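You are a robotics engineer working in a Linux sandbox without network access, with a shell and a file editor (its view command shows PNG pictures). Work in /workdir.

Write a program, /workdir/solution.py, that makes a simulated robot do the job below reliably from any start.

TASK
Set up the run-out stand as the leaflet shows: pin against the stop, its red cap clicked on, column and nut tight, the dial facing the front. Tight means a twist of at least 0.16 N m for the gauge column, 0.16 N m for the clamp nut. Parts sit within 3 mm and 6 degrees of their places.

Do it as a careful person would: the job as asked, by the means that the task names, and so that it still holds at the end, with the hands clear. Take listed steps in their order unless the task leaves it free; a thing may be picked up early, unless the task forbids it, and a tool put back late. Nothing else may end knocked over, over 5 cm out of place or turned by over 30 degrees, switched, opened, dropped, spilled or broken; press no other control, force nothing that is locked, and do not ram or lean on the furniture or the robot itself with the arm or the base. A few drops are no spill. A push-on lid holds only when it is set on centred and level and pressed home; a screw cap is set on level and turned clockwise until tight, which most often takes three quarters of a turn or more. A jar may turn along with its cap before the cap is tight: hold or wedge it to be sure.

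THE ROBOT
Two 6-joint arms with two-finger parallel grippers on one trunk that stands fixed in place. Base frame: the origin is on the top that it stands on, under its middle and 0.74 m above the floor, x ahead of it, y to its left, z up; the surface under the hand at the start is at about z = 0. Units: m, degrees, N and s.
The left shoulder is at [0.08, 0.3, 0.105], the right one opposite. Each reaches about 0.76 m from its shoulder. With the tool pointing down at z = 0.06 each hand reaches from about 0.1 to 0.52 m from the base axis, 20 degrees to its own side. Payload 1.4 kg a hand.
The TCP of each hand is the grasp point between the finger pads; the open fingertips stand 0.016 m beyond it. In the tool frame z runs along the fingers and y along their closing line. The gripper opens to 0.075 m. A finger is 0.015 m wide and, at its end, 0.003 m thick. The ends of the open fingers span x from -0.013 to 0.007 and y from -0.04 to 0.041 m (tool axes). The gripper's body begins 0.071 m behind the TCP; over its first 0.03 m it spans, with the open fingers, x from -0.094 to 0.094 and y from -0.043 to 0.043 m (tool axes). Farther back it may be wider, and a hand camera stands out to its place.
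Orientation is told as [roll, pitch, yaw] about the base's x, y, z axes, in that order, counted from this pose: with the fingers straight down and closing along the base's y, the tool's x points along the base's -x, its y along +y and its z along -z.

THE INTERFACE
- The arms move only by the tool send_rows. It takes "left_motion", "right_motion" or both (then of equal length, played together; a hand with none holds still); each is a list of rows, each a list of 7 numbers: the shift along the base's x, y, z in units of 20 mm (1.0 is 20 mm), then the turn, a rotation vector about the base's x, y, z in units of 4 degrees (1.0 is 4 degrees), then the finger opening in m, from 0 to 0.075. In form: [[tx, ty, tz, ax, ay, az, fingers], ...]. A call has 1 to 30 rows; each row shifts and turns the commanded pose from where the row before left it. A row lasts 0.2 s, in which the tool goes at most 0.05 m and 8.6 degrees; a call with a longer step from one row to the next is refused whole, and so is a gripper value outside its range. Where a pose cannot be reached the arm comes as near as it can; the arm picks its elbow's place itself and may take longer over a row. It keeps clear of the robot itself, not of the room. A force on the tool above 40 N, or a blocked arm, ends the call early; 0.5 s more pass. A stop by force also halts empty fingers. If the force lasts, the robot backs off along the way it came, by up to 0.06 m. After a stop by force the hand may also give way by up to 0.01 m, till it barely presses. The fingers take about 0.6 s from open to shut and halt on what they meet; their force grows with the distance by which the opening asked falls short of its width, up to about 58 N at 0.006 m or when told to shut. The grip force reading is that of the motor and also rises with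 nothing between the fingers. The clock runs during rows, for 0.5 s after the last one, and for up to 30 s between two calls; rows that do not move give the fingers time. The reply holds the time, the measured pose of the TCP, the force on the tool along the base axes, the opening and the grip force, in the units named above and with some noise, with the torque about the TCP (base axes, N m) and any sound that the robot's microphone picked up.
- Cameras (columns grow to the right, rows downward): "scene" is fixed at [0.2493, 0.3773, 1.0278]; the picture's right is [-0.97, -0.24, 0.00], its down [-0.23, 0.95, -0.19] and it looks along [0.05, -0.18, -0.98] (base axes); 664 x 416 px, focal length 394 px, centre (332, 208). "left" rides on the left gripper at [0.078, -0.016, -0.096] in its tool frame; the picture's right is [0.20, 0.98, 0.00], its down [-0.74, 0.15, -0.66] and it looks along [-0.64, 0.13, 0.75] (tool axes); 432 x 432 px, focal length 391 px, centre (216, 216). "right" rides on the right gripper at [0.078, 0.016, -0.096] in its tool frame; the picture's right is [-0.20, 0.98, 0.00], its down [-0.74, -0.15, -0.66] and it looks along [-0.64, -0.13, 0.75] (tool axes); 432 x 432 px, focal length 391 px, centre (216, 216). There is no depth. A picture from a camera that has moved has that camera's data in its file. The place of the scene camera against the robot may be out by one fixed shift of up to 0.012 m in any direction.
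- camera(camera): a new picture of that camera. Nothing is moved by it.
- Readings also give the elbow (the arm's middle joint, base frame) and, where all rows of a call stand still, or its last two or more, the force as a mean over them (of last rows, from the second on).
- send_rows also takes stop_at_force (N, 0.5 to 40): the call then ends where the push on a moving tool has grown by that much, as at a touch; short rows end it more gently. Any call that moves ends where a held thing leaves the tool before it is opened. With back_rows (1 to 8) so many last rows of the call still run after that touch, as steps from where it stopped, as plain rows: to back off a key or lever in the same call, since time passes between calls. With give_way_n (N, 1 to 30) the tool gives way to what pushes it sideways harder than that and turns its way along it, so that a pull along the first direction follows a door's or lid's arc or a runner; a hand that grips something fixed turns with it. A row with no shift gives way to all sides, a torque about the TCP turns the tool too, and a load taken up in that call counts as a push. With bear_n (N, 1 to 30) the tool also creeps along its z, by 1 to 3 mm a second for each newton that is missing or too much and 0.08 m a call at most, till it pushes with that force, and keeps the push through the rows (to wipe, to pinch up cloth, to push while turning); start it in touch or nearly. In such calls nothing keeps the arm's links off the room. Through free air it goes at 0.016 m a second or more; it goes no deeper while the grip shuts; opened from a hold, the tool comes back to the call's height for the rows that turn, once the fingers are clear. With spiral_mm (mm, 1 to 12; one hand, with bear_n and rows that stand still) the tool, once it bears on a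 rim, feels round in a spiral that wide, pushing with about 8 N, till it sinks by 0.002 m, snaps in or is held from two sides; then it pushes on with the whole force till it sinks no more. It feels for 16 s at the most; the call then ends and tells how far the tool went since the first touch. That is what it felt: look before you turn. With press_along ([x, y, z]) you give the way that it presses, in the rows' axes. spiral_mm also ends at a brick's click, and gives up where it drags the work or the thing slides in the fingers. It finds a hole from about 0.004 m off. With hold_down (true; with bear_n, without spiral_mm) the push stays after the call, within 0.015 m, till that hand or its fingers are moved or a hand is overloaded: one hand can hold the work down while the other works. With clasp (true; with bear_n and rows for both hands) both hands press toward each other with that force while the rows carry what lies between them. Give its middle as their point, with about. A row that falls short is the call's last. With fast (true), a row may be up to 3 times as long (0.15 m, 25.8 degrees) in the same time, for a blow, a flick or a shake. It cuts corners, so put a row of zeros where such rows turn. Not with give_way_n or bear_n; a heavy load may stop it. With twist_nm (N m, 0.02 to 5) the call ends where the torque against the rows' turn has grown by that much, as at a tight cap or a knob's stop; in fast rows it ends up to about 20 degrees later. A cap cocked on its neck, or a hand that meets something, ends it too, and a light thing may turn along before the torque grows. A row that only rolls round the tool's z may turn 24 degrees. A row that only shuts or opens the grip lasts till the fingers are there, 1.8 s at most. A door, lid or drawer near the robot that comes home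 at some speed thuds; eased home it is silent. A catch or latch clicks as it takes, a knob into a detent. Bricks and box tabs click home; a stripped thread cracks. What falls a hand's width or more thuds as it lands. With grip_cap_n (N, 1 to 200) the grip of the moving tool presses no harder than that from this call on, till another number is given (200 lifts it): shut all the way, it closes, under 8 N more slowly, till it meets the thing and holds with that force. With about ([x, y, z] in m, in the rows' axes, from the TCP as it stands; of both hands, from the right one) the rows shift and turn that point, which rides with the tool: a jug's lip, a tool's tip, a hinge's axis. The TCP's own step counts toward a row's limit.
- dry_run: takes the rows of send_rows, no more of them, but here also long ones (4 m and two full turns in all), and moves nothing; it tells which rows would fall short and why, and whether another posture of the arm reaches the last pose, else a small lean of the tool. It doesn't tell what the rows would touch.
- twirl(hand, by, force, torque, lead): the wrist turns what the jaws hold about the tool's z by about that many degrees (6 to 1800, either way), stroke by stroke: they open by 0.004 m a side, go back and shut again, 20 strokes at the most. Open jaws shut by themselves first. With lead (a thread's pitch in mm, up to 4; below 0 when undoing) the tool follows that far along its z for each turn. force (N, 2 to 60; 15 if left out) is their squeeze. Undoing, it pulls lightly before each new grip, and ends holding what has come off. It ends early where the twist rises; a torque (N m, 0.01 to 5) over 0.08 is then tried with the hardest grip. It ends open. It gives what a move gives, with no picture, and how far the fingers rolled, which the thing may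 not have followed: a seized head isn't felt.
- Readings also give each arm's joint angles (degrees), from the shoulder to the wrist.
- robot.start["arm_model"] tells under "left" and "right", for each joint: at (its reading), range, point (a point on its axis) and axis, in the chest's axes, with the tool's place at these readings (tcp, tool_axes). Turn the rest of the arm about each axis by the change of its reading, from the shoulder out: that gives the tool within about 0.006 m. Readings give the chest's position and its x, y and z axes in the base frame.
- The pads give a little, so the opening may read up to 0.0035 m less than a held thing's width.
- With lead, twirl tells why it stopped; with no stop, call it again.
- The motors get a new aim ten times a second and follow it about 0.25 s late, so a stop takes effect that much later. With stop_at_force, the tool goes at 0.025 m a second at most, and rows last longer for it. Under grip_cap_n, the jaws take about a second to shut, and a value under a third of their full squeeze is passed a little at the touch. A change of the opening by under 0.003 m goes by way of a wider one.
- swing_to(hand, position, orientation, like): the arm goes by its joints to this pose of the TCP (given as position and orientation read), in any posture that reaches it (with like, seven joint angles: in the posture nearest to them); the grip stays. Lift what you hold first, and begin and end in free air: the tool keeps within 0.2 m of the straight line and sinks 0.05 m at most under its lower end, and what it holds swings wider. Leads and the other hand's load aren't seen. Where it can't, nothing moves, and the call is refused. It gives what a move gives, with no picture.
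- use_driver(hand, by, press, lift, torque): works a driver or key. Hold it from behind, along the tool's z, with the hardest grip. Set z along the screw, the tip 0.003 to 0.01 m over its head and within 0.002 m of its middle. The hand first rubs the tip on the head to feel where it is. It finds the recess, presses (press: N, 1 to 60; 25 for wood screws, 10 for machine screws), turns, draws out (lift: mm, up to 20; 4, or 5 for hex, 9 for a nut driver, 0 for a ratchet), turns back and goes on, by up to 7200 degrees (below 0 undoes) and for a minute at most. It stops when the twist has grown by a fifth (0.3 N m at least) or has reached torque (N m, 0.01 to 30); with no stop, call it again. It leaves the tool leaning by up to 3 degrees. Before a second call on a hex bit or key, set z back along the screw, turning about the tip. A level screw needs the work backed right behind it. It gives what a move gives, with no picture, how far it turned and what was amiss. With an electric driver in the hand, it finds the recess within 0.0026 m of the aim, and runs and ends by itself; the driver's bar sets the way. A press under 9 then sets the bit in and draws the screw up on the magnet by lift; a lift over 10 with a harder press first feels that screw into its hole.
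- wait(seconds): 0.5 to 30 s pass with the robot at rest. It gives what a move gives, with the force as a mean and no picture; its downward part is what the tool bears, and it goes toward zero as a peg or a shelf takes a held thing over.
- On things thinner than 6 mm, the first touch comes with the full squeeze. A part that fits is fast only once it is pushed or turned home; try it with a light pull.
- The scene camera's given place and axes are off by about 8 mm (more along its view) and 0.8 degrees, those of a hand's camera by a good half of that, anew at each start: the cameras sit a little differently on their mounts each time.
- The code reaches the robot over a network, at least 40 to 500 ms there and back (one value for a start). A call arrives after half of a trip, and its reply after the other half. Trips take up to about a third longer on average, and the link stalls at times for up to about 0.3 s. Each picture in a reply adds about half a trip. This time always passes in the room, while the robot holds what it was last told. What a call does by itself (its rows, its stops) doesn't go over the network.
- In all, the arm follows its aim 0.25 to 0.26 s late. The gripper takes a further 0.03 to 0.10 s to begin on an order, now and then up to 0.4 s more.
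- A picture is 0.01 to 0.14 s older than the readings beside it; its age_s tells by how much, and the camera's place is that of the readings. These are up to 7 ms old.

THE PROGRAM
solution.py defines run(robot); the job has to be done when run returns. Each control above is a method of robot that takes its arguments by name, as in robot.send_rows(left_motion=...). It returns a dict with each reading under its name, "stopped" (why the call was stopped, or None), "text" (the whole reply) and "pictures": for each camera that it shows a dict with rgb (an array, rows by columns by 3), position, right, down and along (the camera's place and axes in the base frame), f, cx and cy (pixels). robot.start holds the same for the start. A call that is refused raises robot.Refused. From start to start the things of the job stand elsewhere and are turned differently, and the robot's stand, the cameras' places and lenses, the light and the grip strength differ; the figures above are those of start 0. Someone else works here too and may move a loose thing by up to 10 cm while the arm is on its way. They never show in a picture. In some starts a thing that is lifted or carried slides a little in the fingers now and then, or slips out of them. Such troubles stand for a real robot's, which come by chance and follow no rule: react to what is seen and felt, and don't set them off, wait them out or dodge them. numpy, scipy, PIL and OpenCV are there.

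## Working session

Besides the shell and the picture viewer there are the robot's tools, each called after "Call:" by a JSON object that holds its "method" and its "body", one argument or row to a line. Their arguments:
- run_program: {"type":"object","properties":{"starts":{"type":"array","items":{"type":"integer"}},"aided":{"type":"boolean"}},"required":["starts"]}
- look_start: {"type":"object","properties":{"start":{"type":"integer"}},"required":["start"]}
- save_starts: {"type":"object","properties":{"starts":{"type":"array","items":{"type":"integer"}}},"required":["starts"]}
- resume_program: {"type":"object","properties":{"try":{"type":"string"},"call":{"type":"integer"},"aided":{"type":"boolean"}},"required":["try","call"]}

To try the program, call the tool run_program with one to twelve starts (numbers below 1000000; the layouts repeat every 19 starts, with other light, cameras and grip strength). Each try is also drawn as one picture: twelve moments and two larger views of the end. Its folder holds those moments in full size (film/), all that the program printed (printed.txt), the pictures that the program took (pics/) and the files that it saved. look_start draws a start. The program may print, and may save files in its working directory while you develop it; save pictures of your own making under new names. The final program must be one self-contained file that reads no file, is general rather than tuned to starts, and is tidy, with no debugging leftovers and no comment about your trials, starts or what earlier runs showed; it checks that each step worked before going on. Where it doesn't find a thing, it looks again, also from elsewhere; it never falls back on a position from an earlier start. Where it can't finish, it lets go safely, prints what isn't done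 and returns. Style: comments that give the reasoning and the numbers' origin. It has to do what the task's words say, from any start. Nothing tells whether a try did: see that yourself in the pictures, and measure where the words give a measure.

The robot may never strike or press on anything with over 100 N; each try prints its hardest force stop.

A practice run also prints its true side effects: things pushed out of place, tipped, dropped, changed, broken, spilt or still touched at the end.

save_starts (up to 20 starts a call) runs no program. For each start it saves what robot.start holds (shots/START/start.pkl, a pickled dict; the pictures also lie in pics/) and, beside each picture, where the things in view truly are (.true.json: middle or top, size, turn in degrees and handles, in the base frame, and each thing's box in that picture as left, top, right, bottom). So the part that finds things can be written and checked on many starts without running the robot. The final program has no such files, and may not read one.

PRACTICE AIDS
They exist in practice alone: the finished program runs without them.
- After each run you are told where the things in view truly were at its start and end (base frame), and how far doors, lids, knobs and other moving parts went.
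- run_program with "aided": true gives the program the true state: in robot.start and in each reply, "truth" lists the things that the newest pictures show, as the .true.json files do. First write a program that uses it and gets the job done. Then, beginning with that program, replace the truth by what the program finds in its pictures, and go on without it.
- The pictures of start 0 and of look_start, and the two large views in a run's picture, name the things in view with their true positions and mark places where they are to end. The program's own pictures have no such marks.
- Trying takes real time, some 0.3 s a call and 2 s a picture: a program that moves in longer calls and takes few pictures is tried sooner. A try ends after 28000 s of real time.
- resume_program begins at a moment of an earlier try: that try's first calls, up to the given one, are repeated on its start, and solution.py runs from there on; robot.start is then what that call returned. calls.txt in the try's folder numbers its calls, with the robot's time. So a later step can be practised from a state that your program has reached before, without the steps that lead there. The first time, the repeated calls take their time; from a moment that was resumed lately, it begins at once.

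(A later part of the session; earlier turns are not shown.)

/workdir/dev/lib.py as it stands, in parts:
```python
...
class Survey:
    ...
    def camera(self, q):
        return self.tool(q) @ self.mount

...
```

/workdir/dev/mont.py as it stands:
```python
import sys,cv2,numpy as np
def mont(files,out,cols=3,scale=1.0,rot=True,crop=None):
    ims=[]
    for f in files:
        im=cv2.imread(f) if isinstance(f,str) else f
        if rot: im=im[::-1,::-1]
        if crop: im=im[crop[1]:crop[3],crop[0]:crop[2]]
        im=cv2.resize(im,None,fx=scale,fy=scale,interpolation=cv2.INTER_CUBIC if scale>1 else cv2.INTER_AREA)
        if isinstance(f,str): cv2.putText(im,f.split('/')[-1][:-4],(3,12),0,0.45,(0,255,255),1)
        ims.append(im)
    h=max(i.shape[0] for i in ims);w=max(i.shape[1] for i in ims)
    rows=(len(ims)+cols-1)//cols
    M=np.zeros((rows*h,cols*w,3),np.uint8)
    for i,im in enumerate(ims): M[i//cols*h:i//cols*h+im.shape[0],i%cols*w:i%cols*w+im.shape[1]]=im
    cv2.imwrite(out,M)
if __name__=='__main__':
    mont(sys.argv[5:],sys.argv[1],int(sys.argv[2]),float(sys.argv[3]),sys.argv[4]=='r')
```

```bash
cd /workdir; cat src/i_job.py; ls dev | tr '\n' ' '; grep -n "" runs/041_start72/calls.txt | tail -45 | cut -c1-150 | head -30
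```

```text
# ---------------------------------------------------------------- the job

class Job:
    """Goes through the leaflet's steps, and makes good what goes wrong on the way."""
    TRIES = 10      # for one step

    def __init__(self, robot):
        self.robot, self.hands = robot, [Hand(robot, side) for side in ('left', 'right')]
        self.bench = self.finder = self.fitter = None
        self.parts = {}     # the thing that serves for each step, once it is chosen
        self.askew = set()  # the steps whose parts look a little off and cannot be taken out again

    def begin(self):
        """Find the work, with the arm that is nearer to it."""
        for hand in self.hands:
            hand.draw_in()
        feet, known = np.array([hand.arm.foot for hand in self.hands]), robot_body(self.hands, self.hands)
        scene = View(self.robot.camera(camera='scene')['pictures']['scene'])
        leaflet, middle = in_scene(scene, LEAFLET, known, feet), np.array([0.3, 0, 0])
        if leaflet is not None:
            known.fill(LEAFLET.shape, leaflet).fill(WALL, leaflet)
            middle = apply(leaflet, -0.29 * Y)      # the work lies in front of it
        plate = in_scene(scene, PLATE, known, feet)
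        middle = middle if plate is None else plate[:3, 3]
        for hand in sorted(self.hands, key=lambda hand: np.linalg.norm(hand.arm.foot - middle)):
            log('arm', hand.side, middle, leaflet is not None and show(leaflet))  #dbg
            self.bench = Bench(hand, self.hands[hand is self.hands[0]])
            self.finder, self.fitter = Finder(self.bench, middle), Fitter(self.bench)
            if leaflet is not None:
                self.bench.enter(Thing(LEAFLET), leaflet, doubt([20, 20, 0.5], [0.3, 0.3, 2]))
            if self.finder.first():
                return
        raise Setback('no base plate is to be seen within reach')

    def recover(self, trouble, thing, seat, attempt):
        """Get the hand clear and the map right; where trouble comes again, the part gets a shove or a new grip."""
        bench, hand, fitter = self.bench, self.bench.hand, self.fitter
        lost, hints = getattr(trouble, 'thing', None), []
        if isinstance(trouble, Dropped):
            lost, width, hand.width = bench.held, hand.width, None
            hints = [bench.survey.poses[lost.key]]
            bench.enter(lost, bench.pose(lost), doubt(5, 5))
            bench.held = None
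            hand.grip(width + PLAY / 2)
        elif lost in bench.things:
            bench.phantoms.append((lost, bench.pose(lost)))
        fitter.withdraw()
        if isinstance(trouble, Cornered) and attempt > 1:
            lost = trouble.cornered
            if not fitter.shove(lost):      # out of all reach, it may well be something else that was taken for it
                bench.phantoms.append((lost, bench.pose(lost)))
        if lost:
            if lost.kind.grips:
                self.finder.check_holder()
            self.finder.again(lost, bench.pose(lost), hints + [bench.pose(bench.plate) @ seat] * (lost is thing))
            fitter.looked_for = lost
        elif bench.held and attempt % 2 == 0:
            fitter.put_away(seat)

    def step(self, number, trouble=None):
        (kind, seat), bench = STEPS[number], self.bench
        if number not in self.parts:
            goal = apply(bench.pose(bench.plate), seat[:3, 3])
            self.parts[number] = min(bench.loose(kind), key=lambda thing: np.linalg.norm(bench.pose(thing)[:3, 3] - goal))
        thing, bench.hand.barred = self.parts[number], []
        for attempt in range(self.TRIES):
            log('STEP', number, kind.name, trouble or '', 't=%.0f' % bench.hand.reply['time']); dump(bench, number, attempt)  #dbg
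            try:
                if trouble:
                    print('%s: %.80s' % (kind.name, trouble))
                    self.recover(trouble, thing, seat, attempt)
                    if not bench.held and not isinstance(trouble, (Missing, Cornered)):     # the mishap may have upset other parts
                        self.check(number)
                if thing not in bench.things:
                    raise Missing(thing)
                self.fitter.fit(thing, seat)
                return attempt == 0
            except Setback as setback:
                trouble = setback
            except (np.linalg.LinAlgError, cv2.error):
                trouble = Setback('a picture could not be made sense of')
            if isinstance(trouble, Cornered) and alike(kind, bench.pose(thing), bench.pose(bench.plate) @ seat, 0.008):
                thing.seat = seat       # it is built in, and a shove would upset the rest
                self.askew.add(number)
                return False
        raise GivenUp('gave up on the ' + kind.name)

    def check(self, steps):
        """Look the stand over from both sides, and fit anew what has left its place since one of the first steps.

        True if nothing had to be touched.
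        """
        bench, fitter, untouched = self.bench, self.fitter, True
        # What is screwed on, or has the column through it, cannot be knocked off.
        doubtful = {number: self.parts[number] for number in range(steps)
                    if STEPS[number][0] in (VEE, STOP, PIN, CAP, DIAL) and number not in self.askew}
        for heading in -45, 45:
            view = doubtful and bench.inspect(apply(bench.pose(bench.plate), 0.07 * Z), heading, 50, 0.28)
            for number, thing in list(doubtful.items()) if view else ():
                # The cap gets a closer look, as it shows best whether the pin still lies against the stop.
                if thing.kind is not CAP and fitter.measure(view, thing, STEPS[number][1])[1] < give(thing.kind):
                    del doubtful[number]
        log('doubtful', list(doubtful))  #dbg
        for number, thing in doubtful.items():
            try:
                untouched &= fitter.confirm(thing, STEPS[number][1])
            except Setback as setback:
                untouched = False
                self.step(number, setback)
        if steps < len(STEPS):
            self.finder.check_holder()
        return untouched

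    def work(self):
        self.begin()
        for number in range(len(STEPS)):
            if not self.step(number) and number < len(STEPS) - 1:       # a part that fell may have hit another
                self.check(number + 1)
        for _ in range(3):      # the dial rests on the pin, so putting one right may shift the other
            if self.check(len(STEPS)):
                break

    def finish(self):
        """Put down what the hand still holds, and draw it clear."""
        bench = self.bench
        for _ in range(4 if bench else 0):
            try:
                self.fitter.withdraw()
                if bench.held:
                    self.fitter.set_down(bench.rests(bench.held))
                if bench.space().reach(np.r_[bench.hand.q[0], Hand.DRAWN_IN]):
                    return
            except Dropped:
                bench.held = bench.hand.width = None
            except Setback as setback:
                print(setback)
                bench.scene_eye = None      # a thing that has been moved need not be found any more


def run(robot):
    job = Job(robot)
    try:
        job.work()
    except (Setback, GivenUp, robot.Refused) as setback:
        print(setback)
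    finally:
        job.finish()
    done = {number for number, thing in job.parts.items() if thing.seat is not None} - job.askew
    undone = [kind.name for number, (kind, _) in enumerate(STEPS) if number not in done]
    print('Not in place: ' + ', '.join(undone) if undone else 'The stand is set up.')
    log('END', undone, judge(job))  #dbg
arm.py ba.py basefit.py build.py capsum.py data.py debug.py ed.py explore_head.py fing0.py fitparts.py kin.py lg.sh lib.py mc.py mont.py peek.py screwsum.py seed.py sm.py st.py t1.py t10.py t11.py t12.py t13.py t14.py t15.py t16.py t17.py t18.py t19.py t2.py t20.py t21.py t22.py t23.py t24.py t25.py t26.py t27.py t28.py t29.py t3.py t30.py t31.py t32.py t33.py t34.py t35.py t36.py t37.py t38.py t39.py t4.py t40.py t41.py t42.py t43.py t44.py t45.py t46.py t47.py t48.py t49.py t5.py t50.py t51.py t52.py t53.py t54.py t55.py t56.py t57.py t58.py t59.py t6.py t60.py t61.py t62.py t63.py t64.py t65.py t66.py t7.py t70.py t71.py t72.py t73.py t74.py t8.py t9.py vis.py x1.py x2.py x3.py x4.py x5.py x6.py x_drop.py x_holder.py x_keep.py x_screw.py 525:525 783.5 s send_rows
526:526 784.3 s send_rows
527:527 786.0 s send_rows
528:528 792.7 s send_rows
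529:529 793.5 s send_rows
530:530 795.6 s send_rows
531:531 802.2 s send_rows
532:532 803.0 s send_rows
533:533 804.2 s send_rows
534:534 810.9 s send_rows
535:535 811.7 s send_rows
536:536 813.8 s send_rows
537:537 820.4 s send_rows
538:538 821.3 s send_rows
539:539 822.8 s send_rows
540:540 829.4 s send_rows
541:541 830.2 s send_rows
542:542 832.3 s send_rows
543:543 839.0 s send_rows
544:544 839.8 s send_rows
545:545 840.7 s send_rows
546:546 841.6 s send_rows
547:547 842.8 s send_rows
548:548 844.3 s send_rows
549:549 845.1 s send_rows
550:550 845.9 s send_rows
551:551 846.7 s send_rows
552:552 847.6 s send_rows
553:553 848.4 s send_rows
554:554 849.2 s send_rows
```

```bash
cd /workdir; python dev/mont.py tmp/m.png 3 1 0 runs/041_start72/d094_seat.jpg runs/041_start72/d096_seat.jpg runs/041_start72/d105_seat.jpg; grep -n "^NUT\|^ARM\|^COLUMN\|^ROD\|^SLEEVE\|^STUD\|^PIN_LINE" -A5 src/b_parts.py | cut -c1-220; grep -n "^STEPS" -A14 src/b_parts.py
```

```text
25:ARM_FRONT = MM * np.array([0, -40, 8])      # the middle of the gauge arm's hole for the dial
26-CORNERS = (-1, -1), (1, -1), (1, 1), (-1, 1)
27-
28-
29-def base_plate():
30-    shape = Shape(4).box((-103.9, -65.8, 2.6), (103.9, 65.8, PLATE_TOP))
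--
186:COLUMN = Kind('gauge column', gauge_column(), ROUND, falls=[about(Y, 94.2)], depth=7,
187-              grips=grips((0, 0, 62), 16, STEEP, 0) + makeshifts((0, 0, 42), 16, (6, 9)) + rescues((24, 68), 16, 7))
188:SLEEVE = Kind('height sleeve', height_sleeve(), ROUND, True, BLUE, [LYING], depth=74,
189-              grips=grips((0, 0, 36), 24, STEEP, 10) + grips((0, 0, 26), 24, STEEP, 10, cost=0.5)
190-              + makeshifts((0, 0, 32), 24, (4, 8)) + rescues([44], 24, 8))
191:ROD = Kind('guide rod', guide_rod(), ROUND, True, falls=[LYING], depth=11,
192-           grips=grips((0, 0, 70), 10, STEEP, 20) + grips((0, 0, 80), 10, STEEP, 20, cost=0.7)
193-           + makeshifts((0, 0, 62), 10, (11, 13)) + rescues((47, 84), 10, 12))
194:ARM = Kind('gauge arm', gauge_arm(), 1, True, falls=[LYING], depth=23,
195-           grips=[grip for heading in (90, -90) for y in (-36, -25, -14, -3, 8, 20, 32)
196-                  for grip in grips((0, y, 11), 30, range(-30, 41, 10), 0, heading, 8, (y / 20) ** 2)]
197-           + [grip for heading in (90, -90) for y in (-46, 46) for grip in grips((0, y, 12), 30, range(-50, 51, 10), 0, heading, 10, 6)]
198-           + [grip._replace(pose=at(0, 0, 8, LYING) @ grip.pose) for heading in (90, -90)
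199-              for y in (-35, 0, 35) for grip in grips((0, y, 9), 16, (-20, 0, 20, 40), 0, heading, 9, 2 + abs(y) / 20)])
200:NUT = Kind('clamp nut', clamp_nut(), ROUND, falls=[OVER, LYING, about(Y, 52.5)], depth=7,
201-           grips=grips((0, 0, 15), 32, range(0, 41, 10), 0, deep=5) + makeshifts((0, 0, 15), 32, (7,)) + makeshifts((0, 0, 12), 32, (11,)))
202-DIAL = Kind('dial gauge', dial_gauge(), falls=[ON_EDGE, ON_EDGE.T], depth=40,
203-            grips=grips((0, -2, DIAL_HUB), 56, range(0, 61, 10), 30, 90) + grips((0, 0, 75), 20, range(0, 61, 10), 30, cost=1)
204-            + grips((0, 0, 75), 20, range(0, 61, 10), 30, 180, cost=1)
205-            + [grip for heading in (90, -90) for grip in makeshifts((0, 0, DIAL_HUB), 56, (6, 10), heading)])
217:STEPS = [(VEE, at(-DOWELS, PIN_LINE, SEAT)),
218-         (VEE, at(DOWELS, PIN_LINE, SEAT)),
219-         (STOP, at(SOCKET, PIN_LINE, SEAT - 11.6)),
220-         (PIN, at(SOCKET + 8, PIN_LINE, PIN_HEIGHT, LYING)),
221-         (CAP, at(SOCKET + 8 + 138, PIN_LINE, PIN_HEIGHT, LYING)),
222-         (COLUMN, at(0, STUD, SEAT)),
223-         (SLEEVE, at(0, STUD, SEAT + 16.4)),
224-         (ROD, at(0, ROD_HOLE, SEAT - 11.6)),
225-         (ARM, at(0, STUD - 38, SEAT + 67)),
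226-         (NUT, at(0, STUD, SEAT + 83)),
227-         (DIAL, at(0, PIN_LINE, PIN_HEIGHT + 6.4))]
```

View /workdir/tmp/m.png

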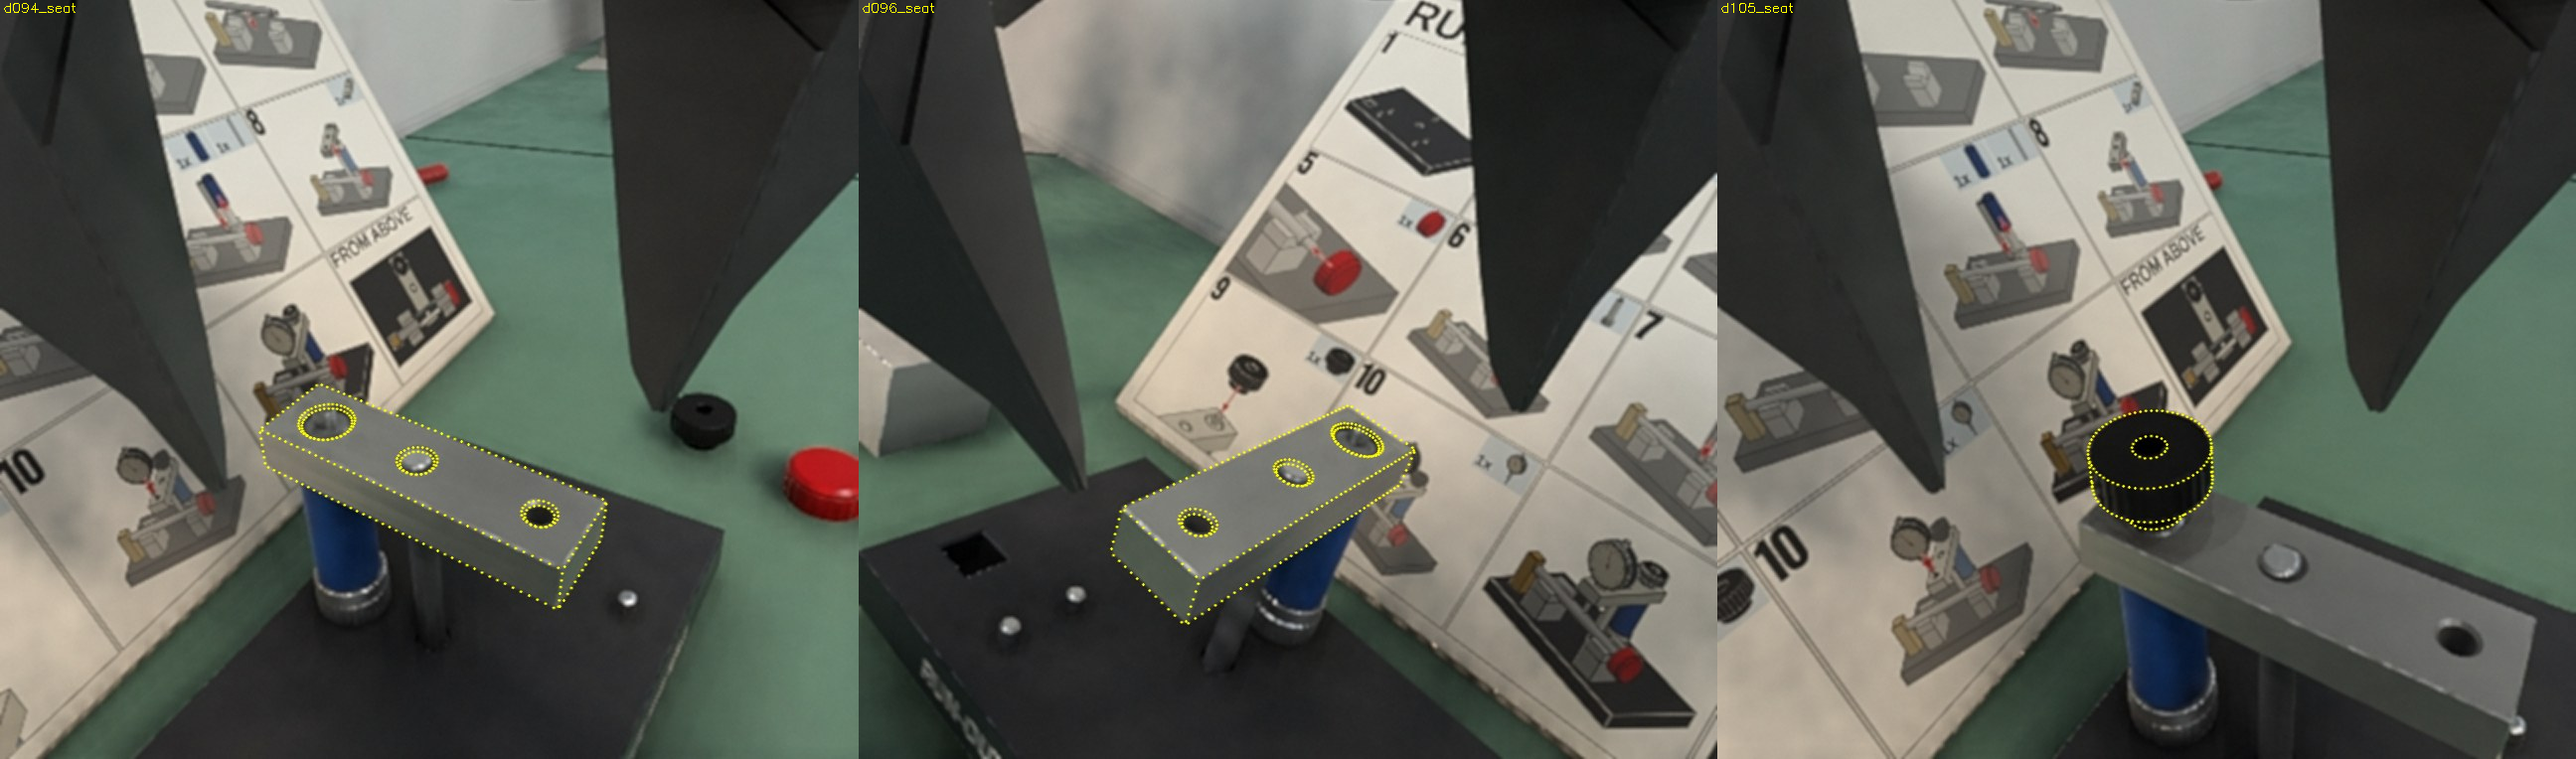

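```bash
cd /workdir; sed -n 540,570p runs/041_start72/calls.txt | tr '\n' ';'; cat dev/debug.py | head -120; grep -n "def follow" -A48 src/e_hand.py; grep -n "def open\|def close\|def on_thread" -A16 src/h_fitter.py
```

```text
540 829.4 s send_rows;541 830.2 s send_rows;542 832.3 s send_rows;543 839.0 s send_rows;544 839.8 s send_rows;545 840.7 s send_rows;546 841.6 s send_rows;547 842.8 s send_rows;548 844.3 s send_rows;549 845.1 s send_rows;550 845.9 s send_rows;551 846.7 s send_rows;552 847.6 s send_rows;553 848.4 s send_rows;554 849.2 s send_rows;555 850.0 s send_rows;556 850.8 s send_rows;557 851.6 s send_rows;558 852.9 s send_rows;559 853.7 s swing_to;560 856.4 s send_rows;561 858.6 s send_rows;562 858.8 s dry_run;563 861.6 s send_rows;564 862.8 s send_rows;565 862.9 s camera;566 863.4 s dry_run;567 866.3 s send_rows;568 866.4 s camera;569 866.7 s camera;import pickle as _pickle, time as _time
import warnings; warnings.filterwarnings("ignore",message="Gimbal")
np.set_printoptions(precision=2,suppress=True,linewidth=200)
_LOG=[None,0,_time.time()]
def log(*a):
    if _LOG[0] is None: _LOG[0]=open('log.txt','w')
    print('[%4d]'%(_time.time()-_LOG[2]),*a,file=_LOG[0],flush=True)
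def six(v): return (np.asarray(v)*np.r_[[1000]*3,[1/DEG]*3]).round(2)
def show(T): return '%s %s'%((T[:3,3]*1000).round(1),Rotation.from_matrix(T[:3,:3]).as_euler('xyz',degrees=True).round(1))
def draw(view,items,scale=2):
    im=cv2.resize(np.ascontiguousarray(view.rgb[:,:,::-1]),None,fx=scale,fy=scale,interpolation=cv2.INTER_CUBIC)
    for k,(shape,pose) in enumerate(items):
        P=view.trace(shape,pose)[0]
        for u in (view.pixels(apply(pose,P))+0.5)*scale-0.5:
            cv2.circle(im,(int(round(u[0]*4)),int(round(u[1]*4))),3,[(0,255,255),(255,0,255),(255,255,0),(0,0,255)][k%4],-1,cv2.LINE_AA,2)
    return im
def snap(tag,view,items):
    _LOG[1]+=1
    cv2.imwrite('d%03d_%s.jpg'%(_LOG[1],tag.replace(' ','_')),draw(view,items)[::-1,::-1][100:],[1,88])
    return _LOG[1]
_TAP=[]
def tap(h,aim,n,options):
    extra={k:v for k,v in h.reply.items() if k not in h.robot.start and 'mean force' not in k and 'joints allow' not in k and k!='stops so far'}
    if extra: log('   KEYS',str(extra)[:400])
    _TAP.append(dict(side=h.side,t=h.reply['time'],aim=h.arm.solve(aim),q=h.q,n=n,opt=options,stopped=h.reply['stopped'],force=h.force,moment=h.reply[h.side+'_moment'],joints=h.reply[h.side+'_joint angles']))
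    if len(_TAP)%10==0: _pickle.dump(_TAP,open('tap.pkl','wb'))
def dump(b,number,attempt):
    s=b.survey
    _pickle.dump(dict(side=b.hand.side,q=b.hand.q,errors=s.errors,mount=s.mount,spots=b.spots,barred=b.hand.barred,things=[(t.kind.name,b.pose(t),t.seat,t is b.held) for t in b.things]),open('state_%02d_%d.pkl'%(number,attempt),'wb'))
_TRUE={}
_NAMES={'test pin':'stepped test pin','red cap':'turning cap','base plate':'stand base','holder':'gauge holder'}
def note_truth(reply):
    L=reply.get('truth') or []
    L=L['things'] if isinstance(L,dict) else L
    for n in {t['name'] for t in L}: _TRUE[n]=[(t['centre'],t['yaw'],t['tilt']) for t in L if t['name']==n]
    return L
def true(kind): return _TRUE.get(_NAMES.get(kind.name,kind.name))
_VIEWS=[]
def keep(b,thing,views,last,hints):
    s=b.survey
    _pickle.dump(dict(side=b.hand.side,start={k:v for k,v in b.hand.robot.start.items()},q=b.hand.q,errors=s.errors,mount=s.mount,kind=thing.kind.name,last=last,hints=hints,true=true(thing.kind),
      things=[(t.kind.name,b.pose(t),t.seat) for t in b.things if t is not thing],views=[(v.picture,v.q,v.gap) for v in views[:12]]),open('lost_%03d.pkl'%_LOG[1],'wb'))
def judge(job):
    for c in ('scene',job.bench.hand.side): note_truth(job.robot.camera(camera=c))
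    if not true(PLATE): return ''
    c,yaw,_=true(PLATE)[0];P=frame(about(Z,yaw),[c[0],c[1],0]);out=[]
    for kind,seat in STEPS:
        want=apply(seat,kind.middle)
        for c,y,t in true(kind) or []:
            d=(apply(inv(P),np.array(c))-want)*1000
            if np.linalg.norm(d)<40: out.append('%s %.1f%s'%(kind.name.split()[0 if kind in(DIAL,VEE) else 1],np.linalg.norm(d),'/%d/%d'%((y-yaw+180)%360-180,t) if kind in(ARM,DIAL) else ''))
    return 't=%.0f '%job.bench.hand.reply['time']+', '.join(out)
def judge_one(bench,kind):
    if not true(PLATE): return ''
    c,yaw,_=true(PLATE)[0];P=frame(about(Z,yaw),[c[0],c[1],0]);out=[]
    for k,seat in STEPS:
        for c,y,t in (true(kind) or []) if k is kind else []:
            d=(apply(inv(P),np.array(c))-apply(seat,kind.middle))*1000
            if np.linalg.norm(d)<40: out.append('TRUE %s/%d/%d'%(d.round(1),(y-yaw+90)%180-90,t))
    return ' '.join(out)
56:    def follow(self, postures, lead=0, **options):
57-        """Go through the given readings, each joint's command ahead of it by its friction."""
58-        commands = []
59-        for before, q in zip([self.q, *postures], postures):
60-            self.sense = np.clip(self.sense + (q - before) / (0.2 * DEG), -1, 1)
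61-            commands.append(q + self.sense * self.STICK + self.sag + lead)
62-        return self.send(self.arm.chain(np.array(commands))[0], **options)
63-
64-    def must(self, postures, **options):
65-        stopped = self.follow(postures, **options)
66-        if stopped:
67-            self.barred.append(postures[-1])
68-            raise Setback('the arm did not get through: ' + stopped)
69-
70-    def press(self, T, point, force):
71-        """At a true pose, push with a point of the tool: each joint's command leads by what that force bends it.
72-
73-        The wrist is ten times softer than the arm, so a command that merely lay beyond the work would push askew.
74-        """
75-        q = self.survey.motor_joints(T)
76-        _, axes, joints = self.arm.chain(self.survey.true_joints(q))
77-        if np.isnan(q).any():
78-            raise Setback('the way leads out of reach')
79-        self.must([q, q], lead=self.GIVE * (np.cross(axes, apply(T, point) - joints) @ force))
80-
81-    def grip(self, opening, **options):
82-        self.opening = float(np.clip(opening, 0, OPEN))
83-        self.send([self.aim] * 2, **options)
84-
85-    def resume(self):
86-        """In free air, make the commanded pose a known one again; rows only tell steps from it."""
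87-        if not self.sure:
88-            read = self.read
89-            try:
90-                self.note(self.robot.swing_to(hand=self.side, position=self.reply[self.side + '_position'],
91-                                              orientation=self.reply[self.side + '_orientation'],
92-                                              like=self.reply[self.side + '_joint angles']))
93-            except self.robot.Refused:
94-                log('   resume refused')  #dbg
95-                return
96-            self.aim, self.sure, self.sense = read, True, np.zeros(6)
97-
98-    def paced(self, postures, speed):
99-        """Postures along straight lines in joint space that ease in and out; speed is in metres a row."""
100-        fine = np.concatenate([np.linspace(a, b, 40) for a, b in zip(postures, postures[1:])])
101-        poses = self.arm.chain(fine)[0]
102-        swing = np.linalg.norm(np.diff(poses[:, :3, :3], axis=0), axis=(1, 2)) / 2 ** 0.5
103-        way = np.r_[0, np.cumsum(np.maximum(np.linalg.norm(np.diff(poses[:, :3, 3], axis=0), axis=1), 0.27 * swing))]
104-        marks = [0.0]
225:    def close(self, thing, width):
226-        """Shut the fingers, and make sure by their opening that the part is between them."""
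227-        hand, gap = self.hand, self.hand.opening
228-        hand.grip(0)
229-        if not -0.005 < hand.gap - width < 0.002:
230-            log('  closed on', hand.gap)  #dbg
231-            hand.grip(gap)
232-            raise Missing(thing)
233-        hand.width = width
234-
235:    def open(self, play=PLAY / 2):
236-        """Take the push off and let go; the map then has the part where the fingers had it."""
237-        bench, hand = self.bench, self.hand
238-        tool, width, hand.width = hand.tool, hand.width, None
239-        hand.line(tool)
240-        hand.grip(width + play)
241-        bench.enter(bench.held, tool @ bench.hold, doubt(1.5, 1.5))
242-        bench.held, self.exit = None, tool @ BACK
243-
244-    def draw_out(self, depth):
245-        """Lift the held part out of the holder; if it jams and takes the holder along, put both back."""
246-        hand, gripped, name = self.hand, self.hand.tool, self.bench.held.kind.name
247-        for rise in 0.012, depth + HOVER:
248-            hand.line(shifted(gripped, rise * Z), 0.006)
249-            log('  drawn %.0f' % (rise / MM), hand.force, hand.moment)  #dbg
250-            if np.linalg.norm(hand.moment[:2]) > 0.22:      # the holder hangs off-centre with 0.4 N m
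251-                hand.line(gripped, 0.003)
--
510:    def on_thread(self):
511-        """Whether the held part stays put under a light pull; the arm itself gives by up to 4 mm."""
512-        tool = self.hand.tool
513-        self.exit = shifted(tool, 0.012 * Z)
514-        stays = self.slide(self.exit, -Z, 0, 5, 0.004) > 0.004
515-        log('   on thread', stays, '%.1f' % ((self.hand.tool - tool)[2, 3] / MM), self.hand.force)  #dbg
516-        if stays:
517-            self.hand.line(tool)
518-        return stays
519-
520-    def screw(self, axis):
521-        """Turn the held part clockwise about the z of its seat, stroke by stroke, until it is tight."""
522-        bench, hand, thing, hold, width = self.bench, self.hand, self.bench.held, self.bench.hold, self.hand.width
523-
524-        def tool(degrees, level):
525-            return axis @ frame(about(Z, degrees), level * Z) @ inv(hold)
526-
```

```bash
cd /workdir; cat > solution.py <<'EOF'
import numpy as np, cv2
def run(robot):
    def st(tag, r):
        t = r.get('truth') or []
        t = t['things'] if isinstance(t, dict) else t
        print(tag, r['right_position'], r['right_orientation'], r['right_contact_force'], r['right_moment'], r['right_finger_gap'], (r['stopped'] or '')[:40],
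              [(x['name'][:9], x['centre'][2], x['yaw'], x['tilt']) for x in t if x['name'] in ('clamp nut', 'gauge arm', 'guide rod')])
    def pic(tag):
        r = robot.camera(camera='right'); st('PIC ' + tag, r)
        cv2.imwrite(tag + '.jpg', cv2.resize(r['pictures']['right']['rgb'][::-1, ::-1, ::-1], None, fx=2, fy=2, interpolation=cv2.INTER_CUBIC))
    def go(tag, rows, **k):
        r = robot.send_rows(right_motion=rows, **k); st(tag, r)
    pic('a')
    for i in range(4):
        go('turn', [[0, 0, 0, 0, 0, -0.5, 0]] * 2)
    pic('b')
    go('relax', [[0, 0, 0, 0, 0, 0.5, 0]] * 2)
    go('open', [[0, 0, 0, 0, 0, 0, 0.046]] * 2)
    go('up', [[0, 0, 0.2, 0, 0, 0, 0.046]] + [[0, 0, 0, 0, 0, 1.5, 0.046]] * 4)
    pic('c')
    go('close', [[0, 0, 0, 0, 0, 0, 0]] * 2)
    for i in range(8):
        go('turn', [[0, 0, 0, 0, 0, -0.5, 0]] * 2)
    pic('d')
    for i in range(4):
        go('turn', [[0, 0, 0, 0, 0, -1, 0]] * 6)
    pic('e')
EOF
```

```text
(no output)
```

Call:
{"method": "resume_program", "body": {
  "try": "041_start72",
  "call": 556,
  "aided": true
}}

```text
start 72: the program crashed; ended at 851 s after 1 calls; force stops 0; side effects: ro arm is still touched; ro nut is still touched; picture: runs/042_start72/film.png
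truly, at the start (base frame, m): stand base middle [0.365, -0.149, 0.016], turned -48.0 degrees; vee block middle [0.213, -0.229, 0.02], turned -9.0 degrees; vee block middle [0.163, -0.124, 0.02], turned 76.0 degrees; end stop middle [0.049, -0.094, 0.031], turned -35.0 degrees; stepped test pin middle [0.232, 0.002, 0.083], turned -45.0 degrees; guide rod middle [0.194, 0.04, 0.065], turned -45.0 degrees; height sleeve middle [0.63, -0.307, 0.025], turned -66.0 degrees; gauge arm middle [0.438, -0.457, 0.008], turned -172.0 degrees; dial gauge middle [0.144, 0.09, 0.061], turned -33.0 degrees; turning cap middle [0.411, -0.339, 0.009], turned -65.0 degrees; clamp nut middle [0.466, -0.309, 0.01], turned -33.0 degrees; gauge holder middle [0.188, 0.046, 0.023], turned -45.0 degrees; leaflet middle [0.547, -0.034, 0.133], turned -45.0 degrees
truly, at the end (base frame, m): stand base middle [0.365, -0.149, 0.016], turned -48.0 degrees; vee block middle [0.213, -0.229, 0.02], turned -9.0 degrees; vee block middle [0.163, -0.124, 0.02], turned 76.0 degrees; end stop middle [0.049, -0.094, 0.031], turned -35.0 degrees; stepped test pin middle [0.232, 0.003, 0.083], turned -45.0 degrees; guide rod middle [0.368, -0.137, 0.059], turned -147.0 degrees; height sleeve middle [0.398, -0.119, 0.065], turned -42.0 degrees; gauge arm middle [0.362, -0.132, 0.097], turned -70.0 degrees; dial gauge middle [0.144, 0.09, 0.061], turned -33.0 degrees; turning cap middle [0.411, -0.339, 0.009], turned -65.0 degrees; gauge column middle [0.398, -0.119, 0.068], turned 26.0 degrees; clamp nut middle [0.398, -0.119, 0.119], turned -64.0 degrees; leaflet middle [0.547, -0.034, 0.133], turned -45.0 degrees; gauge holder middle [0.188, 0.046, 0.023], turned -45.0 degrees; insulating tape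 middle [0.057, 0.594, 0.01], turned -45.0 degrees
Traceback (most recent call last):
  File "solution.py", line 13, in run
    pic('a')
    ~~~^^^^^
  File "solution.py", line 9, in pic
    r = robot.camera(camera='right'); st('PIC ' + tag, r)
                                      ~~^^^^^^^^^^^^^^^^^
  File "solution.py", line 6, in st
    print(tag, r['right_position'], r['right_orientation'], r['right_contact_force'], r['right_moment'], r['right_finger_gap'], (r['stopped'] or '')[:40],
               ~^^^^^^^^^^^^^^^^^^
KeyError: 'right_position'
```

```bash
cd /workdir; sed -i "s/print(tag, r\['right_position'\], r\['right_orientation'\], r\['right_contact_force'\], r\['right_moment'\], r\['right_finger_gap'\],/print(tag, *[r.get('right_'+k,'') for k in ('position','orientation','contact_force','moment','finger_gap')],/" solution.py
```

```text
(no output)
```

Call:
{"method": "resume_program", "body": {
  "try": "041_start72",
  "call": 556,
  "aided": true
}}

```text
start 72: the program ran to its end; ended at 877 s after 25 calls; force stops 0; side effects: ro nut is still touched; picture: runs/043_start72/film.png
truly, at the start (base frame, m): stand base middle [0.365, -0.149, 0.016], turned -48.0 degrees; vee block middle [0.213, -0.229, 0.02], turned -9.0 degrees; vee block middle [0.163, -0.124, 0.02], turned 76.0 degrees; end stop middle [0.049, -0.094, 0.031], turned -35.0 degrees; stepped test pin middle [0.232, 0.002, 0.083], turned -45.0 degrees; guide rod middle [0.194, 0.04, 0.065], turned -45.0 degrees; height sleeve middle [0.63, -0.307, 0.025], turned -66.0 degrees; gauge arm middle [0.438, -0.457, 0.008], turned -172.0 degrees; dial gauge middle [0.144, 0.09, 0.061], turned -33.0 degrees; turning cap middle [0.411, -0.339, 0.009], turned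 -65.0 degrees; clamp nut middle [0.466, -0.309, 0.01], turned -33.0 degrees; gauge holder middle [0.188, 0.046, 0.023], turned -45.0 degrees; leaflet middle [0.547, -0.034, 0.133], turned -45.0 degrees
truly, at the end (base frame, m): stand base middle [0.365, -0.149, 0.016], turned -48.0 degrees; vee block middle [0.213, -0.229, 0.02], turned -9.0 degrees; vee block middle [0.163, -0.124, 0.02], turned 76.0 degrees; end stop middle [0.049, -0.094, 0.031], turned -35.0 degrees; stepped test pin middle [0.232, 0.003, 0.083], turned -45.0 degrees; guide rod middle [0.37, -0.142, 0.058], turned -135.0 degrees; height sleeve middle [0.398, -0.119, 0.065], turned -41.0 degrees; gauge arm middle [0.368, -0.142, 0.096], turned -53.0 degrees; dial gauge middle [0.144, 0.09, 0.061], turned -33.0 degrees; turning cap middle [0.411, -0.339, 0.009], turned -65.0 degrees; gauge column middle [0.398, -0.119, 0.068], turned 26.0 degrees; clamp nut middle [0.398, -0.119, 0.118], turned 151.0 degrees; leaflet middle [0.547, -0.034, 0.133], turned -45.0 degrees; gauge holder middle [0.188, 0.046, 0.023], turned -45.0 degrees; insulating tape middle [0.057, 0.594, 0.01], turned -45.0 degrees
9, 1.2, 6.4] [-0.27, 0.4, -0.01] 0.0304  [('guide rod', 0.059, -137.0, 3), ('gauge arm', 0.096, -55.0, 4), ('clamp nut', 0.119, -86.0, 0)]
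turn [0.3992, -0.1184, 0.131] [-0.7, -14.2, 108.6] [0.7, -0.3, 2.6] [0.07, -0.12, 0.04] 0.0304  [('guide rod', 0.059, -137.0, 3), ('gauge arm', 0.096, -55.0, 4), ('clamp nut', 0.119, -90.0, 0)]
turn [0.3992, -0.1188, 0.131] [-0.6, -14.2, 104.7] [-1.2, -1.4, 2.2] [0.36, -0.56, 0.06] 0.0304  [('guide rod', 0.059, -137.0, 3), ('gauge arm', 0.096, -55.0, 4), ('clamp nut', 0.119, -94.0, 0)]
turn [0.3988, -0.1187, 0.131] [-0.5, -14.2, 100.6] [-1.1, -0.8, 2.4] [0.38, -0.46, 0.06] 0.0304  [('guide rod', 0.059, -137.0, 3), ('gauge arm', 0.096, -54.0, 4), ('clamp nut', 0.119, -98.0, 0)]
turn [0.3986, -0.1191, 0.1308] [-0.6, -14.3, 96.5] [-0.8, -0.5, 1.3] [-0.01, 0.05, 0.06] 0.0304  [('guide rod', 0.059, -137.0, 3), ('gauge arm', 0.096, -54.0, 4), ('clamp nut', 0.119, -102.0, 0)]
turn [0.3983, -0.1183, 0.1309] [-0.4, -14.1, 92.6] [-3.5, -2.3, 0.1] [0.35, -0.62, 0.05] 0.0304  [('guide rod', 0.059, -137.0, 3), ('gauge arm', 0.096, -54.0, 4), ('clamp nut', 0.119, -106.0, 0)]
turn [0.3975, -0.1184, 0.1309] [-0.7, -14.2, 88.4] [-1.6, -1.4, -0.3] [-0.01, 0.09, 0.03] 0.0304  [('guide rod', 0.059, -136.0, 3), ('gauge arm', 0.096, -54.0, 4), ('clamp nut', 0.119, -111.0, 0)]
turn [0.3974, -0.1182, 0.131] [-0.4, -14.1, 84.4] [-1.9, -2.1, 0.9] [0.2, -0.17, 0.08] 0.0304  [('guide rod', 0.059, -136.0, 3), ('gauge arm', 0.096, -54.0, 4), ('clamp nut', 0.119, -115.0, 0)]
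PIC d       [('guide rod', 0.059, -136.0, 3), ('gauge arm', 0.096, -54.0, 4), ('clamp nut', 0.119, -115.0, 0)]
turn [0.3957, -0.1181, 0.131] [-0.1, -13.7, 60.9] [0.1, -2.0, 0.5] [0.35, 0.15, 0.04] 0.0304  [('guide rod', 0.059, -136.0, 3), ('gauge arm', 0.096, -54.0, 4), ('clamp nut', 0.119, -138.0, 0)]
turn [0.3941, -0.1172, 0.1312] [0.2, -13.2, 37.0] [1.7, -0.3, 6.1] [0.47, 0.64, 0.05] 0.0304  [('guide rod', 0.058, -136.0, 3), ('gauge arm', 0.096, -54.0, 4), ('clamp nut', 0.118, -161.0, 0)]
turn [0.3934, -0.1153, 0.1311] [0.1, -12.5, 13.2] [-1.7, -4.3, 0.2] [0.91, 0.36, 0.02] 0.0304  [('guide rod', 0.058, -136.0, 3), ('gauge arm', 0.096, -53.0, 4), ('clamp nut', 0.118, 175.0, 0)]
turn [0.3933, -0.1137, 0.1309] [-0.4, -11.6, -10.8] [-3.8, -3.6, 0.1] [1.06, 0.1, 0.03] 0.0304  [('guide rod', 0.058, -135.0, 2), ('gauge arm', 0.096, -53.0, 4), ('clamp nut', 0.118, 152.0, 0)]
PIC e       [('guide rod', 0.058, -135.0, 2), ('gauge arm', 0.096, -53.0, 4), ('clamp nut', 0.118, 151.0, 0)]
```

```bash
cd /workdir; head -14 runs/043_start72/printed.txt | cut -c1-260; python dev/mont.py tmp/m.png 2 0.8 0 runs/043_start72/a.jpg runs/043_start72/c.jpg; grep -n "def grips" -A22 src/b_parts.py; grep -n "def clamp_nut" -A8 src/b_parts.py; grep -n -E "hold|pick clamp" runs/041_start72/log.txt | tail -6 | cut -c1-220
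```

```text
PIC a       [('guide rod', 0.059, -147.0, 10), ('gauge arm', 0.097, -69.0, 4), ('clamp nut', 0.119, -64.0, 0)]
turn [0.3994, -0.1181, 0.1257] [-0.9, -14.6, 104.3] [-3.6, -2.9, 0.7] [0.62, -0.73, 0.7] 0.0307  [('guide rod', 0.059, -147.0, 10), ('gauge arm', 0.097, -71.0, 4), ('clamp nut', 0.119, -69.0, 0)]
turn [0.3985, -0.1174, 0.1257] [-0.7, -14.4, 97.5] [-5.2, -1.3, -0.3] [0.34, -0.81, 0.12] 0.0305  [('guide rod', 0.06, -145.0, 8), ('gauge arm', 0.099, -66.0, 3), ('clamp nut', 0.119, -76.0, 0)]
turn [0.3984, -0.1177, 0.1259] [-0.4, -14.3, 92.9] [-2.2, -1.2, -0.1] [0.25, -0.72, 0.06] 0.0305  [('guide rod', 0.06, -144.0, 6), ('gauge arm', 0.099, -62.0, 2), ('clamp nut', 0.119, -81.0, 0)]
turn [0.3981, -0.1179, 0.1258] [-0.5, -14.4, 88.7] [-0.3, -0.6, 0.6] [0.01, 0.15, 0.04] 0.0305  [('guide rod', 0.06, -141.0, 4), ('gauge arm', 0.097, -57.0, 2), ('clamp nut', 0.119, -85.0, 0)]
PIC b       [('guide rod', 0.06, -141.0, 4), ('gauge arm', 0.097, -57.0, 2), ('clamp nut', 0.119, -85.0, 0)]
relax [0.3983, -0.1175, 0.1258] [-0.5, -14.4, 90.3] [-3.5, -1.3, 0.6] [0.04, -0.11, -0.07] 0.0305  [('guide rod', 0.059, -139.0, 3), ('gauge arm', 0.097, -55.0, 3), ('clamp nut', 0.119, -84.0, 0)]
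open [0.4009, -0.1166, 0.1265] [-1.2, -14.7, 91.5] [0.4, 0.2, 0.4] [0.01, 0.04, 0.0] 0.0454  [('guide rod', 0.059, -138.0, 3), ('gauge arm', 0.097, -55.0, 3), ('clamp nut', 0.119, -84.0, 0)]
up [0.4048, -0.1171, 0.1311] [-2.1, -14.0, 114.5] [-1.2, 0.2, 0.2] [-0.01, -0.03, -0.04] 0.0454  [('guide rod', 0.059, -138.0, 3), ('gauge arm', 0.096, -55.0, 3), ('clamp nut', 0.119, -84.0, 0)]
PIC c       [('guide rod', 0.059, -138.0, 3), ('gauge arm', 0.096, -55.0, 3), ('clamp nut', 0.119, -84.0, 0)]
close [0.4002, -0.1193, 0.1309] [-1.0, -14.0, 115.1] [1.1, 0.7, 4.4] [-0.02, -0.04, -0.04] 0.0304  [('guide rod', 0.059, -137.0, 3), ('gauge arm', 0.096, -55.0, 3), ('clamp nut', 0.119, -84.0, 0)]
turn [0.3998, -0.1194, 0.131] [-1.1, -14.1, 112.6] [1.9, 1.2, 6.4] [-0.27, 0.4, -0.01] 0.0304  [('guide rod', 0.059, -137.0, 3), ('gauge arm', 0.096, -55.0, 4), ('clamp nut', 0.119, -86.0, 0)]
turn [0.3992, -0.1184, 0.131] [-0.7, -14.2, 108.6] [0.7, -0.3, 2.6] [0.07, -0.12, 0.04] 0.0304  [('guide rod', 0.059, -137.0, 3), ('gauge arm', 0.096, -55.0, 4), ('clamp nut', 0.119, -90.0, 0)]
turn [0.3992, -0.1188, 0.131] [-0.6, -14.2, 104.7] [-1.2, -1.4, 2.2] [0.36, -0.56, 0.06] 0.0304  [('guide rod', 0.059, -137.0, 3), ('gauge arm', 0.096, -55.0, 4), ('clamp nut', 0.119, -94.0, 0)]
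120:def grips(point, width, tilts, best, heading=0, deep=0, cost=0.0):
121-    """Grips that bring the pads, deep mm beyond the TCP, to a point of the part.
122-
123-    The fingers lean by each tilt toward the heading; the camera then is under them.
124-    """
125-    return [Grip(at(*point, about(Z, heading) @ about(Y, -tilt) @ DOWN) @ at(0, 0, -deep), width * MM,
126-                 cost + abs(tilt - best) / 25) for tilt in tilts]
127-
128-
129-def makeshifts(point, width, deeps, heading=0, cost=2.0, step=10):
130-    """Grips from all round, for a part that has fallen over; the nearer to the fingertips, the less sure."""
131-    return [grips(point, width, [tilt], tilt, heading, deep, cost + deep / 8)[0] for tilt in range(0, 360, step) for deep in deeps]
132-
133-
134-def rescues(heights, width, deep):
135-    """Grips toward the ends of a long part, for getting it out of a corner."""
136-    return [grip for z in heights for grip in grips((0, 0, z), width, (-110, -90, -70, 70, 90, 110), 0, deep=deep, cost=1)]
137-
138-
139-class Kind:
140-    """One kind of thing, and how it is handled."""
141-
142-    def __init__(self, name, shape, folds=1, flips=False, colour=GREY, falls=(), grips=(), depth=0, way=Z):
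93:def clamp_nut():
94-    return Shape().lathe([(8.5, 0, 1), (8.5, 9.5, 0), (15.8, 9.5, 1), (15.8, 20.3, 1)]).ring((0, 0, 20.3), 4.5, weight=0.5)
95-
96-
97-def dial_gauge():
98-    body = [(25, -9.6, 1), (28, -8.7, 0), (28, -3.6, 1), (27.5, -3.6, 0), (27.5, 9.5, 1)]
99-    stem = [(1.8, 0, 0.3), (1.8, 17.5, 0), (4, 17.5, 1), (4, 40.4, 0), (6.8, 40.4, 1), (6.8, 46, 0)]
100-    shape = Shape(2).lathe(body, (0, 0, DIAL_HUB), Y).ring((0, -9.9, DIAL_HUB), 1.9, Y, weight=0.5)
101-    return shape.lathe(stem).lathe([(3.9, 100, 0), (3.9, 108.5, 1)])
258:[ 797]   hold score 0.80 len 193 [ 0.03  0.06 -0.13  0.14  0.12  0.03]  tilt 0.1 z 124.0 [(0, 123)] 91
282:[ 824]   sight holder score 0.80 len 186 [ 1.29  1.1   0.13  0.31 -0.23 -0.05] 97
285:[ 831]  pick clamp nut [-0.9  0.  19.9] [180.  10. 180.] [-2. 27. 70. 71. -2. -3.]
288:[ 839]   hold score 0.75 len 82 [-0.78 -0.18 -1.09  0.29 -0.38 -0.04]  tilt 0.2 z 21.8 [(1, 22)] 99
290:[ 845]   hold score 0.79 len 82 [-0.44  0.05 -0.17  0.34  3.31 -0.06] SLID tilt 3.6 z 134.5 [(1, 134)] 100
294:[ 853]   hold score 0.79 len 82 [ 0.05 -0.09 -0.09 -0.09 -0.08  0.03]  tilt 1.0 z 127.3 [(3, 127)] 102
```

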